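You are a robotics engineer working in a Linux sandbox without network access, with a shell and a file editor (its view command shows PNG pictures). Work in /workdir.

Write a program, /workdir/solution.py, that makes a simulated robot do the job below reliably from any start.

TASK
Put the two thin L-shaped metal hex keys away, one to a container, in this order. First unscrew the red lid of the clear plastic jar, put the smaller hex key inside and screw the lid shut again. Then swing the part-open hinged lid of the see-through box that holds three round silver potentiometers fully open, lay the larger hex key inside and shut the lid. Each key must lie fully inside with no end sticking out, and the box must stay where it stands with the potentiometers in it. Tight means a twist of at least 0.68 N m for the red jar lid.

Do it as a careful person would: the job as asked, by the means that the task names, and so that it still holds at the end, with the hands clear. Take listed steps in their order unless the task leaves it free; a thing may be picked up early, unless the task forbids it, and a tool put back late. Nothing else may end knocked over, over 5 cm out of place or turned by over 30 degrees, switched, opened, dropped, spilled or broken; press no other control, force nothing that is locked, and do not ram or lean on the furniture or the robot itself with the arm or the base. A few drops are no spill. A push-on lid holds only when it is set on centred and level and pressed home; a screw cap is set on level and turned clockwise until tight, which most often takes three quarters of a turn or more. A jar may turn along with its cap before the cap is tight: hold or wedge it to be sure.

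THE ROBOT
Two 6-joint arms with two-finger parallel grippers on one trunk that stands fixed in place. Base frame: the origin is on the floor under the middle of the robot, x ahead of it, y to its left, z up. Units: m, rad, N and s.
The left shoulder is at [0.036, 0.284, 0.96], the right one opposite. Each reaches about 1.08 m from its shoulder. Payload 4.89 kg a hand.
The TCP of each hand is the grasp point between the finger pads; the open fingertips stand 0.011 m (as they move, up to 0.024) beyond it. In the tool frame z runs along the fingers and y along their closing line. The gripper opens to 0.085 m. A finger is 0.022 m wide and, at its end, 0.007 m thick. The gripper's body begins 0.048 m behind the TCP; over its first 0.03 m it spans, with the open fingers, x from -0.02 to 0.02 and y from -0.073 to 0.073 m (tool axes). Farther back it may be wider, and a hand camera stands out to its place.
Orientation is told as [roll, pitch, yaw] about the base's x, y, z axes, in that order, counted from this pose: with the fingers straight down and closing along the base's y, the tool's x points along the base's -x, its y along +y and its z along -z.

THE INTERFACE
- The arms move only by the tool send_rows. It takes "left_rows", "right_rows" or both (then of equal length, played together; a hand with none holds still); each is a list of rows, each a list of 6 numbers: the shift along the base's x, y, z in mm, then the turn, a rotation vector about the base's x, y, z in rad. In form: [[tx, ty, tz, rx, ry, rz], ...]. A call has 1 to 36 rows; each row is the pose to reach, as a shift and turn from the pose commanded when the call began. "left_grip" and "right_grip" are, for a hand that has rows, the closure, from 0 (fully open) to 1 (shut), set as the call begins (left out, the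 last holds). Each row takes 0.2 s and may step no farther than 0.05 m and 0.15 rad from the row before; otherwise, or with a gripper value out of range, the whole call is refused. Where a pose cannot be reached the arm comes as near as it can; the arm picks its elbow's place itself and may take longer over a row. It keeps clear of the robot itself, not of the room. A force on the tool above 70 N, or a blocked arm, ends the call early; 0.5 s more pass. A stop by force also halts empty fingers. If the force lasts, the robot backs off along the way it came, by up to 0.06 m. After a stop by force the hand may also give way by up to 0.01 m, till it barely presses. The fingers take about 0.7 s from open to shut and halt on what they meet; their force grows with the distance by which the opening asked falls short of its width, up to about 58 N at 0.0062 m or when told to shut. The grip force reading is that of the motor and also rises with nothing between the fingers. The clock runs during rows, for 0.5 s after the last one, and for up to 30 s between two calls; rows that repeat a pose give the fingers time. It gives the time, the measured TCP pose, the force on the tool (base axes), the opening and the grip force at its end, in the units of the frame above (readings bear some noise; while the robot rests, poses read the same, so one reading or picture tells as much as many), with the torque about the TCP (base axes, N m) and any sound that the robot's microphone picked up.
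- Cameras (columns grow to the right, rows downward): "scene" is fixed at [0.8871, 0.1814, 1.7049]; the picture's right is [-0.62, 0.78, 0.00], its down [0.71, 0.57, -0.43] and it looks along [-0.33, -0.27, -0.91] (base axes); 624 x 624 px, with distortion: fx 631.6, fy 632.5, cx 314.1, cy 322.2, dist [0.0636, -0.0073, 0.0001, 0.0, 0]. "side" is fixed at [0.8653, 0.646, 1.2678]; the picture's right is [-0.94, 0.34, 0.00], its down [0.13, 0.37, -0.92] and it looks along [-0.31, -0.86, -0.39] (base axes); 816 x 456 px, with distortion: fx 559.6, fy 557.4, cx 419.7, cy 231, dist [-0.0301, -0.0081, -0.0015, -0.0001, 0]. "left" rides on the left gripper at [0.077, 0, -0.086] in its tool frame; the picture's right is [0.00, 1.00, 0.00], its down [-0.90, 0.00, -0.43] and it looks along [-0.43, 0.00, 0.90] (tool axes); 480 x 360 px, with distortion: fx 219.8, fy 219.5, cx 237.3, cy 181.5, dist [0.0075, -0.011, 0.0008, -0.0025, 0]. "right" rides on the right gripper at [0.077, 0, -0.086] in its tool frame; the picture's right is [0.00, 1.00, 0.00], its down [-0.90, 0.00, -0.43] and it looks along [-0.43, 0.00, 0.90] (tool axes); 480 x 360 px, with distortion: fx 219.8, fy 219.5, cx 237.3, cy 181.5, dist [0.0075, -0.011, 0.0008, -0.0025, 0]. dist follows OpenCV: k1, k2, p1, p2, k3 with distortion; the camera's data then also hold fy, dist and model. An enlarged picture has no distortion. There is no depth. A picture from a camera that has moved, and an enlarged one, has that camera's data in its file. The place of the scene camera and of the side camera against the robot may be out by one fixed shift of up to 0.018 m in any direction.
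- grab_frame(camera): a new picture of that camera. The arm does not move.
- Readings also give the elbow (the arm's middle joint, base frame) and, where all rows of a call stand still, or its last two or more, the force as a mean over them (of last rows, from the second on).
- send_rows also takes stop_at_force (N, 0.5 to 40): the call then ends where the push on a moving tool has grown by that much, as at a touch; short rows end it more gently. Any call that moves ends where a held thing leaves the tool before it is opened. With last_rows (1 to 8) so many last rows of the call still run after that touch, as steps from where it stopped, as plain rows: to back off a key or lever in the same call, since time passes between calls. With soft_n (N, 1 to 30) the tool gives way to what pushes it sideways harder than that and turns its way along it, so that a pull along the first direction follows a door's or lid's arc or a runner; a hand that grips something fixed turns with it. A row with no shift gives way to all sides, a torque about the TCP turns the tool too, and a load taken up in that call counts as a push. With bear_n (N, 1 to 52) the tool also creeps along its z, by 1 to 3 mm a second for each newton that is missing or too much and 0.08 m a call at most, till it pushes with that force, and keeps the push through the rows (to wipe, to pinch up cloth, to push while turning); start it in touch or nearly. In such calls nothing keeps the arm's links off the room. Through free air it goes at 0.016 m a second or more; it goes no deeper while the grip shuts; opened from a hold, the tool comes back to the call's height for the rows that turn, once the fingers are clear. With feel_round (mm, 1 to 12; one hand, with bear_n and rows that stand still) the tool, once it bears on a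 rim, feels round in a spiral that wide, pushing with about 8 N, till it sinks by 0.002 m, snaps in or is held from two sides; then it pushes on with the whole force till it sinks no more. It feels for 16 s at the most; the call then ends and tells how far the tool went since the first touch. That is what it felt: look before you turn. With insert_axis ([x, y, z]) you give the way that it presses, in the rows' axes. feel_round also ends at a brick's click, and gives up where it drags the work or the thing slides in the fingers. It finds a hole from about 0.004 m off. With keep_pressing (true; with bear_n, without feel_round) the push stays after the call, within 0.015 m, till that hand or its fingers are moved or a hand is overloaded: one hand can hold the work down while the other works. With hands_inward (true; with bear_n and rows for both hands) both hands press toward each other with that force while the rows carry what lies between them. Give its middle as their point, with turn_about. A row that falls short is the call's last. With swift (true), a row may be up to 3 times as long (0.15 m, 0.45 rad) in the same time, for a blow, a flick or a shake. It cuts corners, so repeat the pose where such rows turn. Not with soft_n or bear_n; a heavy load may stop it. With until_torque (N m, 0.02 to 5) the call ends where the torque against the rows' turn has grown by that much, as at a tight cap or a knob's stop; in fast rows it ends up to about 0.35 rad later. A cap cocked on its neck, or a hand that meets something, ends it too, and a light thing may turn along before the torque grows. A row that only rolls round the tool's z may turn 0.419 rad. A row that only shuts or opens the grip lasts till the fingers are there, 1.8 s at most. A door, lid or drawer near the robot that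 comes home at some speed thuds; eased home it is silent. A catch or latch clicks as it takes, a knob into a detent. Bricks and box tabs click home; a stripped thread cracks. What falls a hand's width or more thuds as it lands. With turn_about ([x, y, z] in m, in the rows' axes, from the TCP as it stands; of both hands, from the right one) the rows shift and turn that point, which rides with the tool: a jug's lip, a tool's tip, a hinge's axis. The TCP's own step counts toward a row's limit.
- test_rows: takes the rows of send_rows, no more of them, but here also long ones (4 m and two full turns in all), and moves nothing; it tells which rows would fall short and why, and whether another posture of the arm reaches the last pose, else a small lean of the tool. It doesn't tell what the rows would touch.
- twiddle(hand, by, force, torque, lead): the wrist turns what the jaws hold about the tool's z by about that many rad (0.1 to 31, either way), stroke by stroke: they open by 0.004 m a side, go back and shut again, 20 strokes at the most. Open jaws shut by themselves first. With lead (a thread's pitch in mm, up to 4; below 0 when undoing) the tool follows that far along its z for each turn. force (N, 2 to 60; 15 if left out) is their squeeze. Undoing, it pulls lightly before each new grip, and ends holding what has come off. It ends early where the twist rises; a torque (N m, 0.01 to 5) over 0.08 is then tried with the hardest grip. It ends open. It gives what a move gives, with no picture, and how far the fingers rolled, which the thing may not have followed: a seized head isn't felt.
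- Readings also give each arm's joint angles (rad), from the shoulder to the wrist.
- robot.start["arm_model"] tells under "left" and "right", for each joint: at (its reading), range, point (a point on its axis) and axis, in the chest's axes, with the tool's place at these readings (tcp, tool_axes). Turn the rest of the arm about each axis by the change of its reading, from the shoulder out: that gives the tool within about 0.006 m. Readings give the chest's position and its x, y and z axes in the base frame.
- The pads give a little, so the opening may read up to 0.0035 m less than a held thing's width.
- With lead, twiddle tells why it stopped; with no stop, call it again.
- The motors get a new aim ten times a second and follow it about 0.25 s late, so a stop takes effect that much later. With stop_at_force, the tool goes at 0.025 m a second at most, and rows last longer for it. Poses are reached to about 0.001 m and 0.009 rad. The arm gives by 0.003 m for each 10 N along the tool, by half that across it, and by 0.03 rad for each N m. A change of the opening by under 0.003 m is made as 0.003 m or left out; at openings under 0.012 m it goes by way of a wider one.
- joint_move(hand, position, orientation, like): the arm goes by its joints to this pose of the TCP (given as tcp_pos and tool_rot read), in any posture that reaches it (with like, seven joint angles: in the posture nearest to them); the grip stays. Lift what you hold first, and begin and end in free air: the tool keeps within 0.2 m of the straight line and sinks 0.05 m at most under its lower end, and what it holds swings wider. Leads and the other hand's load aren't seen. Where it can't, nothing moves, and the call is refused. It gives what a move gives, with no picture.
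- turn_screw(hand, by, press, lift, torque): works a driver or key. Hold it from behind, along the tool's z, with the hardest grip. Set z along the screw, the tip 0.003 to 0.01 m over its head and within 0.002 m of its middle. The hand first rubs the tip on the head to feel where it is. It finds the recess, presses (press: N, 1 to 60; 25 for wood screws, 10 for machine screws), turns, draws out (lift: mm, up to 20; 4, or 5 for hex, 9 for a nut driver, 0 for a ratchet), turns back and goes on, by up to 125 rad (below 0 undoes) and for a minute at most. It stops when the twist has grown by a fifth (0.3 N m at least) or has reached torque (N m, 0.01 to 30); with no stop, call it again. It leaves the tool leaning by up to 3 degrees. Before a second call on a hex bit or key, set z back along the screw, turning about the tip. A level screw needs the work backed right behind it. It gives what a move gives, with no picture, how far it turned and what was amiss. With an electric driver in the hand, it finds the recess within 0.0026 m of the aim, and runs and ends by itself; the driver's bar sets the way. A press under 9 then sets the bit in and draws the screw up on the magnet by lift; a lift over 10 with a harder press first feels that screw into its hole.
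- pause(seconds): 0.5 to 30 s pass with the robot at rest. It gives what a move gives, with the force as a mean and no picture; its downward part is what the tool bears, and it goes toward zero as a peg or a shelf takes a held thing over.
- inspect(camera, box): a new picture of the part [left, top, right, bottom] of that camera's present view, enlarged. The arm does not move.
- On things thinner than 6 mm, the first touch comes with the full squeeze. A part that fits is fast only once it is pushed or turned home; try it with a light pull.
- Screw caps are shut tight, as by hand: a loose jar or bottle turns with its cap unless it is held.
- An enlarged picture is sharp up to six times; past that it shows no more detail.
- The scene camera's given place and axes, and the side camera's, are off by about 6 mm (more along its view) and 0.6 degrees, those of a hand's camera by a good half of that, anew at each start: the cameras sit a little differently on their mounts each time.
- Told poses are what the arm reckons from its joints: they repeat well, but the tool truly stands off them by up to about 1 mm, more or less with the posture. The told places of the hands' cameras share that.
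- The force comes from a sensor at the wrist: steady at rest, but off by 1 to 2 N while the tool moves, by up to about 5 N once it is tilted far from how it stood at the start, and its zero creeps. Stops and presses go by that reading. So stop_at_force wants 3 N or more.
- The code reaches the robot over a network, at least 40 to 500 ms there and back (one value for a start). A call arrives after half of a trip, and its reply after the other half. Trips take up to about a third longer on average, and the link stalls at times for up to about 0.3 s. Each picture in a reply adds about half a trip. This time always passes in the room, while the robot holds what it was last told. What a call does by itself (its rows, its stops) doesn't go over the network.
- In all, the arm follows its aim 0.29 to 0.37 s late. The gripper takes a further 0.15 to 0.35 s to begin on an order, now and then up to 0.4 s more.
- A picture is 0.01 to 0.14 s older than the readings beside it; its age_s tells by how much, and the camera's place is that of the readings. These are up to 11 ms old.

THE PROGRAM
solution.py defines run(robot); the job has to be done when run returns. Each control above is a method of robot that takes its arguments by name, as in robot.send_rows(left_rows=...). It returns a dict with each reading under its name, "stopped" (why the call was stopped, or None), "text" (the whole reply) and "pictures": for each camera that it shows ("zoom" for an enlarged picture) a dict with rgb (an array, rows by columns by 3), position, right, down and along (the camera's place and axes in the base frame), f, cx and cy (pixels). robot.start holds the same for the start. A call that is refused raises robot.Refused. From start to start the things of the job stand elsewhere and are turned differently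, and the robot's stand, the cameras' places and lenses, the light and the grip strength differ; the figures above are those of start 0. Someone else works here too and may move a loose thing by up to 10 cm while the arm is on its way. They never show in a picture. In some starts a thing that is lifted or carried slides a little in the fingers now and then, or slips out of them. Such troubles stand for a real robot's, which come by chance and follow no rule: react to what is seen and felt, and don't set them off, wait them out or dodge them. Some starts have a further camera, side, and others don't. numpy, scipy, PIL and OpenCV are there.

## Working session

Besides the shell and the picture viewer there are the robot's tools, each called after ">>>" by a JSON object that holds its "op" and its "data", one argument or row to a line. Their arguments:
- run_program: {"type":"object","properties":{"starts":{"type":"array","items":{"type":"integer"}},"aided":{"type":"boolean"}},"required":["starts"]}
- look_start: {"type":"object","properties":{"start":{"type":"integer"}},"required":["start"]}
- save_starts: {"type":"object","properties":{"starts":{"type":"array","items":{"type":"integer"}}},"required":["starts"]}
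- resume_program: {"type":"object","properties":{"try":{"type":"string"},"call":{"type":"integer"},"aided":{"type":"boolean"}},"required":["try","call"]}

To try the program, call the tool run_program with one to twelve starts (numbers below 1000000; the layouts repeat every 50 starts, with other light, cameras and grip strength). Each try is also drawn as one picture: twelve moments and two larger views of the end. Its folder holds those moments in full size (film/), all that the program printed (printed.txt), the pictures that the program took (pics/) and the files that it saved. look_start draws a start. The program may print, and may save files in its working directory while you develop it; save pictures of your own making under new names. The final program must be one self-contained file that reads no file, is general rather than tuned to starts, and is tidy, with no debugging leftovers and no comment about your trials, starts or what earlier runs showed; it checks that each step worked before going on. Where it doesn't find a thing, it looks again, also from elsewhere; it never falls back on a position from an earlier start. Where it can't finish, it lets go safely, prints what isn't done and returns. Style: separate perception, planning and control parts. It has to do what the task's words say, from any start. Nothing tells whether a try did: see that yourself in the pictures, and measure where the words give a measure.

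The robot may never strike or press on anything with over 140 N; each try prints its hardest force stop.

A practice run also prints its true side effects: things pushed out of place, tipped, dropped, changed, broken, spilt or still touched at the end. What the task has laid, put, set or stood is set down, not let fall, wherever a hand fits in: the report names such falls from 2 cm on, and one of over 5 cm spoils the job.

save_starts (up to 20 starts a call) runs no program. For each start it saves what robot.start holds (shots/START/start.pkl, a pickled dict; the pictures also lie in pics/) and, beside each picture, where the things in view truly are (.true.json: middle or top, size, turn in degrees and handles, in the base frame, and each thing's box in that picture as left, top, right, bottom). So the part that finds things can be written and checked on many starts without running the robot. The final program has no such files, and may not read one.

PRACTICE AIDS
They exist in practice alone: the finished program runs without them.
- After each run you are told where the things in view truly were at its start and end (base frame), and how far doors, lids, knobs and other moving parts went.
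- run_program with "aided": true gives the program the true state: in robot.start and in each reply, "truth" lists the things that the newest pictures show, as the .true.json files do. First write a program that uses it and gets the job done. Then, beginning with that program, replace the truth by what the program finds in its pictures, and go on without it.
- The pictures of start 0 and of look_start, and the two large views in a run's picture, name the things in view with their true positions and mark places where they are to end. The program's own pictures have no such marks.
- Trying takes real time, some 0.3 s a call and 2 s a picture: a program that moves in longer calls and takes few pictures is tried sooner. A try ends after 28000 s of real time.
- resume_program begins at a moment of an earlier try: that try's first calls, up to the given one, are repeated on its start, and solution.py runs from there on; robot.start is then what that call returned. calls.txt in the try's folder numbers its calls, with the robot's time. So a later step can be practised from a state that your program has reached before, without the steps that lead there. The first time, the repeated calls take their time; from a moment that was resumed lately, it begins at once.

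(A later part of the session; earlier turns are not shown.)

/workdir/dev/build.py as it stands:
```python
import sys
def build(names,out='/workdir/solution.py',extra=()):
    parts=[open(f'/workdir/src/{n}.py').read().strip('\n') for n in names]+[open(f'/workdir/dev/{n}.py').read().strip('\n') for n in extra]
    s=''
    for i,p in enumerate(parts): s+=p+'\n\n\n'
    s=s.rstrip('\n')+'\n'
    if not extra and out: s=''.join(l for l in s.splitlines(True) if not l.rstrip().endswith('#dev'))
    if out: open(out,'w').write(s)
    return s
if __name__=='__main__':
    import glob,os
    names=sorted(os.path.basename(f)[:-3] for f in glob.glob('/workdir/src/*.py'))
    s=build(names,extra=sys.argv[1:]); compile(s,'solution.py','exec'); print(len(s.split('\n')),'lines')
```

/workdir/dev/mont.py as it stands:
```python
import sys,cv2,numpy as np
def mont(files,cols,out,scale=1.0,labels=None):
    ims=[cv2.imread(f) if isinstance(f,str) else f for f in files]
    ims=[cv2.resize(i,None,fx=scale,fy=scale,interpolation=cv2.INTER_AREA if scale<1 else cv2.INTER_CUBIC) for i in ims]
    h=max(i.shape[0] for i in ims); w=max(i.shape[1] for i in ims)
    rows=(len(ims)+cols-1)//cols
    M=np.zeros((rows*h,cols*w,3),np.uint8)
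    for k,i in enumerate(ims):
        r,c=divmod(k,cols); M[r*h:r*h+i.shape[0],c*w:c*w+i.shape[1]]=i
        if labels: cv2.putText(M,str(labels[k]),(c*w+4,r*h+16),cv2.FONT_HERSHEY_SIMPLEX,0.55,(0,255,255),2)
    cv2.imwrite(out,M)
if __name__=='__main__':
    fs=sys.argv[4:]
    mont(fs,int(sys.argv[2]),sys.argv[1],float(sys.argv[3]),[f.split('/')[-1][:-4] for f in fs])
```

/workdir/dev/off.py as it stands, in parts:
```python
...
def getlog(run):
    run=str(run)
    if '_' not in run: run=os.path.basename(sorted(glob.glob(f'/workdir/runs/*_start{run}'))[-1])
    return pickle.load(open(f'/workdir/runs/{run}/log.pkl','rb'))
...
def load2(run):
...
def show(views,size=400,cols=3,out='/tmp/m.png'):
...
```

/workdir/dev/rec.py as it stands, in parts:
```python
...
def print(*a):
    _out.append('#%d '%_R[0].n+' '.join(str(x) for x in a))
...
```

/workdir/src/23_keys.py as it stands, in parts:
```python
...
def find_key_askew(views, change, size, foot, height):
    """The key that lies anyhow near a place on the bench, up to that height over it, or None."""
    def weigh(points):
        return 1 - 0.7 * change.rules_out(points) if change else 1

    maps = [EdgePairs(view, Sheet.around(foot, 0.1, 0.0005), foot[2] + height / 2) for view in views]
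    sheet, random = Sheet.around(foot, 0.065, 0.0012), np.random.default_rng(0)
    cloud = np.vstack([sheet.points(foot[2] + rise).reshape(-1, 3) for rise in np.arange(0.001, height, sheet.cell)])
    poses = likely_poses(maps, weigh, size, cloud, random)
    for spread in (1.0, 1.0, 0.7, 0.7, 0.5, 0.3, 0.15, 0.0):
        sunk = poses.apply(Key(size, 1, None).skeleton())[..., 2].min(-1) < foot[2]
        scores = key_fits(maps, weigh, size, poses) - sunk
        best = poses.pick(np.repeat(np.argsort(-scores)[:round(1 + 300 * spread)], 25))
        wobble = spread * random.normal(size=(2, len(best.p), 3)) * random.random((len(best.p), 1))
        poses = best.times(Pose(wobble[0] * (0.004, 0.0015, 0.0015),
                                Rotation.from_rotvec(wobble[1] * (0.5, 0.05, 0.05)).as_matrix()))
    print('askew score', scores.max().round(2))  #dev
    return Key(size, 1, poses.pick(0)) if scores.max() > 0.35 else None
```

```bash
cd /workdir && for s in 13; do echo == $s; grep -v "holder sees\|flap" runs/025_start$s/out.txt | sed 's/ hex key//; s/\[0.[0-9]*, -*0.[0-9]*, 0.8[0-9]*\] //' | cut -c1-110 | tr '\n' '|' | sed 's/askew score/sc/g' | fold -w 4000; done
```

```text
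== 13
#43 Done: find the things.|#91 Done: open the jar.|#107 JAR [-0.8  0.9  0. ]|#123 JAR [0.9 0.7 0. ]|#134 hover look 2.2 2.24|#140 trouble the small is not in the right hand|#155 hover look 1.0 2.26|#162 trouble the right hand did not get to [ 0.848 -0.297  0.912]: stopped in row 12 (right hand): the held th|#177 hover look 1.4 2.74|#186 DROP small -0.02 [0.872, -0.284, 0.868] 90|#204 sc 0.55|#204 askew small 0.061 [ 0.874 -0.285  0.866]|#234 sc 0.58|#234 askew small 0.061 [ 0.888 -0.42   0.866]|#264 sc 0.57|#264 askew small 0.061 [ 0.89  -0.421  0.866]|#281 trouble the small does not come to lie within reach|#296 hover look 2.4 2.22|#306 DROP small -0.02 [0.815, -0.372, 0.862] 0|#321 trouble the small lay too close to something and had to be pushed clear|#334 hover look 6.1 4.41|#345 sc 0.61|#345 askew small 0.061 [ 0.839 -0.376  0.862]|#351 trouble the right hand did not get hold of the small|#369 sc 0.62|#369 askew small 0.061 [ 0.84  -0.376  0.862]|#397 trouble the small is not to be seen|#409 hover look 4.2 3.81|#416 trouble the right hand did not get to [ 0.842 -0.311  0.912]: stopped in row 12 (right hand): the held th|#435 sc 0.69|#435 askew small 0.061 [ 0.843 -0.337  0.882]|#443 trouble the small is not in the right hand|#461 sc 0.3|#461 askew small 0.061 None|#488 trouble the small is not to be seen|#505 sc 0.31|#505 askew small 0.061 None|#532 trouble the small is not to be seen|#549 sc 0.31|#549 askew small 0.061 None|#576 trouble the small is not to be seen|#584 Done: open the box.|#593 hover look 3.4 2.01|#603 DROP large -0.011 [0.833, 0.029, 0.882] 57|#615 sc 0.53|#615 askew large 0.061 [0.83  0.026 0.878]|#631 sc 0.55|#631 askew large 0.061 [0.83  0.027 0.88 ]|#650 hover look 1.1 2.14|#659 DROP large -0.015 [0.831, 0.054, 0.882] 54|#680 sc 0.62|#680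 askew large 0.061 [0.831 0.056 0.884]|#694 sc 0.59|#694 askew large 0.061 [0.832 0.056 0.884]|#702 trouble the left hand did not get hold of the large|#717 sc 0.52|#717 askew large 0.061 [0.831 0.055 0.884]|#731 sc 0.53|#731 askew large 0.061 [0.833 0.055 0.883]|#752 hover look 0.4 2.04|#762 DROP large -0.008 [0.846, 0.011, 0.885] 62|#774 sc 0.55|#774 askew large 0.061 [0.855 0.006 0.885]|#788 sc 0.48|#788 askew large 0.061 [0.849 0.007 0.886]|#790 trouble no hand gets at the large|#804 sc 0.5|#804 askew large 0.061 [0.849 0.007 0.887]|#820 sc 0.47|#820 askew large 0.061 [0.85  0.007 0.886]|#822 trouble no hand gets at the large|#836 sc 0.48|#836 askew large 0.061 [0.85  0.007 0.887]|#850 sc 0.47|#850 askew large 0.061 [0.849 0.008 0.887]|#852 trouble no hand gets at the large|#866 sc 0.48|#866 askew large 0.061 [0.849 0.008 0.887]|#882 sc 0.48|#882 askew large 0.061 [0.849 0.008 0.887]|#884 trouble no hand gets at the large|#898 sc 0.48|#898 askew large 0.061 [0.85  0.007 0.886]|#914 sc 0.49|#914 askew large 0.061 [0.849 0.007 0.887]|#916 trouble no hand gets at the large|
```

```bash
cd /workdir && python dev/tr.py 025_start19 146 174 | grep -v PIC | cut -c1-170; echo; python dev/tr.py 025_start13 204 234 | grep -v PIC | cut -c1-170; python dev/tr.py 025_start13 345 352 | grep -v PIC | cut -c1-170
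```

```text
147 is_near_its_place/_look_near/_look_at/_face/go r8 [725.4,-172.7,988.3] y21 w0.0
151 fetch_key/pick_up/set_opening r1 [725.5,-172.7,988.3] y21 w19.9
152 fetch_key/pick_up/last_look/go r24 [661.9,-187.3,1001.4] y142 w19.9
153 fetch_key/pick_up/last_look/go r8 [649.4,-190.6,936.0] y163 w19.9
155 is_near_its_place/_look_near/_look_at/_face/go r24 [706.9,-164.9,1001.1] y51 w19.9
156 is_near_its_place/_look_near/_look_at/_face/go r8 [721.2,-158.5,988.0] y22 w19.9
158 ey/key_is_near_its_place/_look_askew/change/go r8 [826.4,-148.4,1064.6] y19 w19.9
159 _near_its_place/_look_askew/change/set_opening r1 [826.5,-148.4,1064.5] y19 w0.0
161 key/key_is_near_its_place/_look_askew/_face/go r9 [699.2,-73.3,1002.5] y21 w0.0
163 key/key_is_near_its_place/_look_askew/_face/go r8 [647.9,-190.9,1001.6] y22 w0.0
165 key/key_is_near_its_place/_look_askew/_face/go r8 [764.4,-241.0,1001.3] y21 w0.0
167 fetch_key/pick_up/go r24 [664.9,-195.0,1001.5] y145 w0.0
168 fetch_key/pick_up/go r8 [649.0,-189.5,910.8] y163 w0.0
169 fetch_key/pick_up/set_tips_down/come_down r5 [649.7,-190.2,893.3] y163 w0.0
170 fetch_key/pick_up/set_tips_down/touch_down r8 [649.3,-190.2,888.1] y163 w0.0 STOP stopped in row 5 (right hand): the force
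171 fetch_key/pick_up/set_tips_down r2 [650.2,-189.8,888.3] y163 w0.0
172 fetch_key/pick_up/grip_key/set_opening r1 [650.2,-189.8,888.3] y163 w0.0
173 fetch_key/pick_up/grip_key/set_opening r1 [650.2,-189.8,888.3] y163 w19.9 s(662,-184,862,-75.0,0)
174 recover/free_hand/set_opening r1 [650.2,-189.8,888.3] y163 w32.0

207 fetch_key/pick_up/set_opening r1 [907.7,-400.9,1001.7] y-11 w20.1
208 fetch_key/pick_up/go r24 [881.6,-305.0,1001.3] y114 w20.1
209 fetch_key/pick_up/go r10 [873.2,-283.2,910.8] y142 w20.1
210 fetch_key/pick_up/set_tips_down/come_down r5 [873.7,-284.6,892.3] y142 w20.1
211 fetch_key/pick_up/set_tips_down/touch_down r8 [873.4,-284.4,885.1] y142 w20.1 STOP stopped in row 6 (right hand): the force
212 fetch_key/pick_up/set_tips_down r2 [873.5,-284.4,885.2] y142 w20.1
213 fetch_key/pick_up/grip_key/set_opening r1 [873.4,-284.1,885.2] y143 w3.6 s(873,-284,869,-38.0,91)
214 fetch_key/pick_up/lift_off r6 [873.4,-284.0,910.4] y143 w3.6 s(873,-284,894,-38.0,91)
215 fetch_key/lay_aside/lay_down/go r20 [878.9,-425.6,905.1] y123 w3.6 s(883,-422,890,-44.0,68)
216 fetch_key/lay_aside/lay_down/set_down r3 [879.0,-425.5,896.9] y122 w3.6 T0.11 s(883,-422,882,-44.0,68)
217 tch_key/lay_aside/lay_down/set_down/touch_down r9 [878.5,-425.5,885.8] y122 w3.6 F[1,-2,2] STOP stopped in row 8 (right hand): the force s(883,-422,870,-44.0,68)
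218 ch_key/lay_aside/lay_down/set_down/set_opening r1 [878.7,-425.2,887.5] y122 w20.1 F[1,-2,4] s(887,-420,868,-58.0,90)
219 fetch_key/lay_aside/lay_down r5 [878.5,-425.3,920.5] y122 w20.1
220 is_near_its_place/_look_near/_look_at/_face/go r24 [936.0,-457.4,972.3] y-3 w20.1
221 is_near_its_place/_look_near/_look_at/_face/go r9 [930.0,-461.9,987.5] y-40 w20.1
224 is_near_its_place/_look_near/_look_at/_face/go r14 [982.1,-346.1,1002.0] y5 w20.1
226 ey/key_is_near_its_place/_look_askew/change/go r11 [902.3,-159.1,1074.0] y17 w20.1
227 _near_its_place/_look_askew/change/set_opening r1 [902.4,-159.2,1074.0] y17 w0.0
229 key/key_is_near_its_place/_look_askew/_face/go r9 [918.5,-315.0,1001.7] y20 w0.0
231 key/key_is_near_its_place/_look_askew/_face/go r8 [864.2,-423.6,1001.7] y-0 w0.0
233 key/key_is_near_its_place/_look_askew/_face/go r8 [917.8,-532.3,1002.0] y-20 w0.0
346 fetch_key/pick_up/go r10 [855.2,-376.7,910.9] y15 w0.0
347 fetch_key/pick_up/set_tips_down/come_down r5 [853.8,-376.1,892.7] y15 w0.0
348 fetch_key/pick_up/set_tips_down/touch_down r8 [853.8,-376.3,888.3] y15 w0.0 STOP stopped in row 5 (right hand): the force
349 fetch_key/pick_up/set_tips_down r2 [853.8,-376.3,888.3] y15 w0.0
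350 fetch_key/pick_up/grip_key/set_opening r1 [853.8,-376.3,888.3] y15 w0.0
351 fetch_key/pick_up/grip_key/set_opening r1 [853.8,-376.3,888.3] y15 w12.9 s(840,-374,862,-134.0,0)
352 recover/free_hand/set_opening r1 [853.8,-376.3,888.3] y15 w24.8 L(820,-322,869,-67.0,0)
```

```bash
cd /workdir && python dev/tr.py 025_start19 242 279 | grep -v PIC | grep -v "_look_at" | cut -c1-170; cat > /tmp/a.py <<'E'
exec(open('/workdir/dev/off.py').read())
ims=[]
for run,calls in (('025_start19',(250,265,278,363,379,388)),('025_start12',(193,218,338,345,365,401)),('025_start13',(435,461,788))):
    V,L=load2(run)
    for c in calls: ims.append(V[max(k for k in V if isinstance(k,int) and k<=c)])
show(ims,300,5)
E
python /tmp/a.py
```

```text
242  r5 [769.5,-277.6,953.1] y13 w12.1
250 fetch_key/pick_up/push_clear/set_opening r1 [819.6,-282.5,988.3] y11 w0.0
251 fetch_key/pick_up/push_clear/go r9 [760.4,-268.6,913.2] y30 w0.0
252 ck_up/push_clear/shove/set_tips_down/come_down r5 [761.3,-268.0,894.6] y30 w0.0
253 k_up/push_clear/shove/set_tips_down/touch_down r8 [761.6,-267.9,886.8] y30 w0.0 STOP stopped in row 6 (right hand): the force
254 tch_key/pick_up/push_clear/shove/set_tips_down r2 [761.6,-268.1,887.8] y30 w0.0
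255 fetch_key/pick_up/push_clear/shove r12 [782.6,-304.7,888.2] y30 w0.0 L(725,-313,869,-54.0,0) s(765,-316,862,23.0,180)
256 fetch_key/pick_up/push_clear/shove r4 [782.5,-304.6,913.3] y30 w0.0
257 recover/free_hand r6 [770.2,-311.6,950.4] y30 w0.0
265 fetch_key/pick_up/push_clear/set_opening r1 [838.7,-309.6,988.0] y8 w0.0
266 fetch_key/pick_up/push_clear/go r10 [769.9,-288.1,912.9] y30 w0.0
267 ck_up/push_clear/shove/set_tips_down/come_down r5 [769.2,-288.7,894.7] y30 w0.0
268 k_up/push_clear/shove/set_tips_down/touch_down r8 [769.1,-288.7,886.9] y30 w0.0 STOP stopped in row 7 (right hand): the force
269 tch_key/pick_up/push_clear/shove/set_tips_down r2 [769.0,-288.6,887.9] y30 w0.0
270 fetch_key/pick_up/push_clear/shove r12 [789.8,-325.7,887.6] y30 w0.0 s(763,-321,862,16.0,180)
271 fetch_key/pick_up/push_clear/shove r4 [789.9,-325.4,913.1] y30 w0.0
272 recover/free_hand r5 [778.4,-332.5,951.0] y30 w0.0
```

View /tmp/m.png

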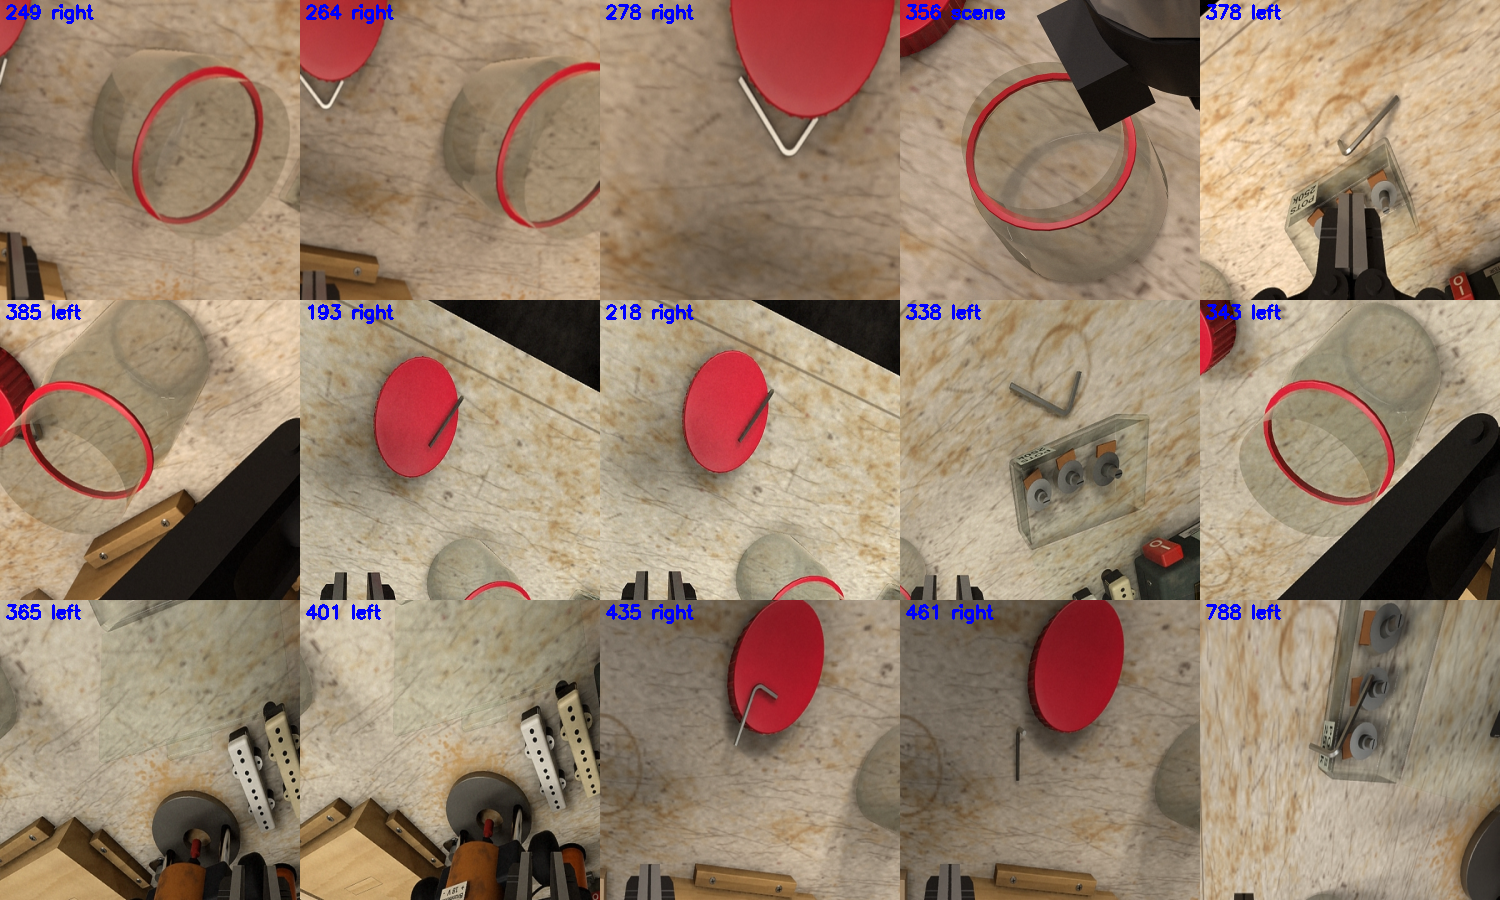

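```bash
cd /workdir && python dev/tr.py 025_start12 338 366 | grep -v PIC | grep -v "_look_at" | cut -c1-190; python dev/tr.py 025_start0 340 410 | grep -v PIC | grep -v "_look_a" | cut -c1-190; grep score runs/025_start19/out.txt | tail -9 | tr '\n' ' '
```

```text
344 fetch_key/pick_up/set_opening l1 [780.8,7.3,987.0] y-30 w20.1
345 fetch_key/pick_up/last_look/go l24 [708.0,12.3,934.6] y-139 w20.1 F[0,-3,0]
347 fetch_key/pick_up/go l5 [707.8,11.2,909.8] y-139 w20.1
348 fetch_key/pick_up/set_tips_down/come_down l5 [707.7,11.3,891.1] y-139 w20.1
349 fetch_key/pick_up/set_tips_down/touch_down l8 [707.8,11.3,883.9] y-139 w20.1 STOP stopped in row 7 (left hand): the force 
350 fetch_key/pick_up/set_tips_down l2 [707.8,11.2,884.0] y-139 w20.1
351 fetch_key/pick_up/grip_key/set_opening l1 [707.8,11.2,884.1] y-139 w4.3 K(725,37,862,10.0,180)
352 fetch_key/pick_up/lift_off l6 [708.1,11.7,909.1] y-139 w4.3 K(725,37,887,10.0,180)
353 go l14 [724.6,-21.8,929.7] y-176 w4.3 K(753,-12,908,-27.0,180)
354 set_opening l1 [724.5,-21.8,929.7] y-176 w11.9 K(761,-21,881,0.0,102)
355  l5 [724.3,-22.0,970.1] y-176 w11.9
340 fetch_key/pick_up/set_tips_down l2 [784.9,127.9,884.3] y-142 w19.9
341 fetch_key/pick_up/grip_key/set_opening l1 [784.8,127.8,884.4] y-142 w4.3 K(778,132,862,7.0,180)
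342 fetch_key/pick_up/lift_off l6 [784.5,128.2,909.4] y-142 w4.3 K(777,132,887,7.0,180)
343 go l24 [808.1,-45.5,926.9] y-123 w4.3 K(799,-44,904,25.0,180)
344 go l4 [822.4,-29.3,929.3] y-123 w4.3 K(814,-28,907,25.0,180)
345 set_opening l1 [822.4,-29.3,929.4] y-123 w12.1 K(813,-32,881,28.0,119)
346  l5 [822.5,-29.6,969.4] y-123 w12.1
377 fetch_key/pick_up/set_opening l1 [853.6,-52.2,997.1] y-31 w19.9
378 fetch_key/pick_up/last_look/go l22 [792.3,-50.6,934.5] y-128 w19.9
392 fetch_key/pick_up/go/park r23 [449.6,-449.8,1199.7] y0 w19.9
393 fetch_key/pick_up/go l24 [777.2,79.9,1015.6] y-107 w12.1
394 fetch_key/pick_up/go l9 [808.6,-61.0,909.2] y-128 w12.1
395 fetch_key/pick_up/set_tips_down/come_down l4 [809.3,-61.3,890.8] y-128 w12.1 K(816,-32,880,42.0,105)
396 fetch_key/pick_up/set_tips_down/touch_down l8 [809.5,-61.2,884.6] y-128 w12.1 STOP stopped in row 7 (left hand): the force  K(816,-32,880,43.0,104)
397 fetch_key/pick_up/set_tips_down l2 [809.5,-61.2,884.7] y-128 w12.1
398 fetch_key/pick_up/grip_key/set_opening l1 [809.5,-61.2,884.7] y-128 w4.3 K(831,-34,881,55.0,89) B(822,24,878,-89.0,0)
399 fetch_key/pick_up/lift_off l6 [809.4,-61.3,910.2] y-128 w4.3 K(831,-35,906,55.0,89)
400 go l24 [749.3,88.1,903.8] y-57 w4.3 K(730,117,900,124.0,89)
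401 go l17 [832.0,79.8,929.3] y-33 w4.3 K(801,98,926,149.0,89)
402 set_opening l1 [832.0,79.8,929.4] y-33 w12.1 K(814,94,869,157.0,90)
403  l5 [831.8,79.6,969.1] y-33 w12.1
#338 askew score 0.55 #354 askew score 0.54 #380 askew score 0.55 #411 askew score 0.25 #431 askew score 0.27 #466 askew score 0.3 #484 askew score 0.28 #519 askew score 0.26 #537 askew score 0.28 
```

```bash
cd /workdir && cat > /tmp/a.py <<'E'
exec(open('/workdir/dev/off.py').read())
for run in ('025_start12','025_start0'):
    log,_=getlog(run); last=None
    for e in log:
        t=e['truth'].get('clear parts box')
        if t and (t['centre'],t['yaw'])!=last: last=t['centre'],t['yaw']; print(run,e['call'],e['name'],e['tag'][-60:],last,np.round(e['state']['left_tcp_pos'],3),e['state']['left_force'])
V,L=load2('025_start19'); ims=[V[c] for c in V if isinstance(c,int) and 396<=c<=411]
V,L=load2('025_start0'); ims+=[V[c] for c in V if isinstance(c,int) and 369<=c<=391 and 'jar' not in V[c].tag][-8:]
show(ims,300,5)
E
python /tmp/a.py
```

```text
025_start12 0 start  ([0.77, 0.03, 0.878], -90.0) [0.525 0.197 1.172] [0.0, 0.0, 0.0]
025_start12 314 send_rows fetch_key/pick_up/grip_key/set_opening ([0.789, 0.032, 0.878], -102.0) [0.724 0.103 0.884] [0.0, -1.5, 0.0]
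025_start0 0 start  ([0.82, 0.03, 0.878], -90.0) [0.523 0.203 1.163] [0.0, 0.0, 0.0]
025_start0 398 send_rows fetch_key/pick_up/grip_key/set_opening ([0.822, 0.024, 0.878], -89.0) [ 0.81  -0.061  0.885] [-0.5, 0.4, 0.4]
025_start0 441 send_rows fetch_key/pick_up/grip_key/set_opening ([0.817, 0.006, 0.878], -90.0) [0.796 0.104 0.893] [-0.6, 0.0, 0.7]
```

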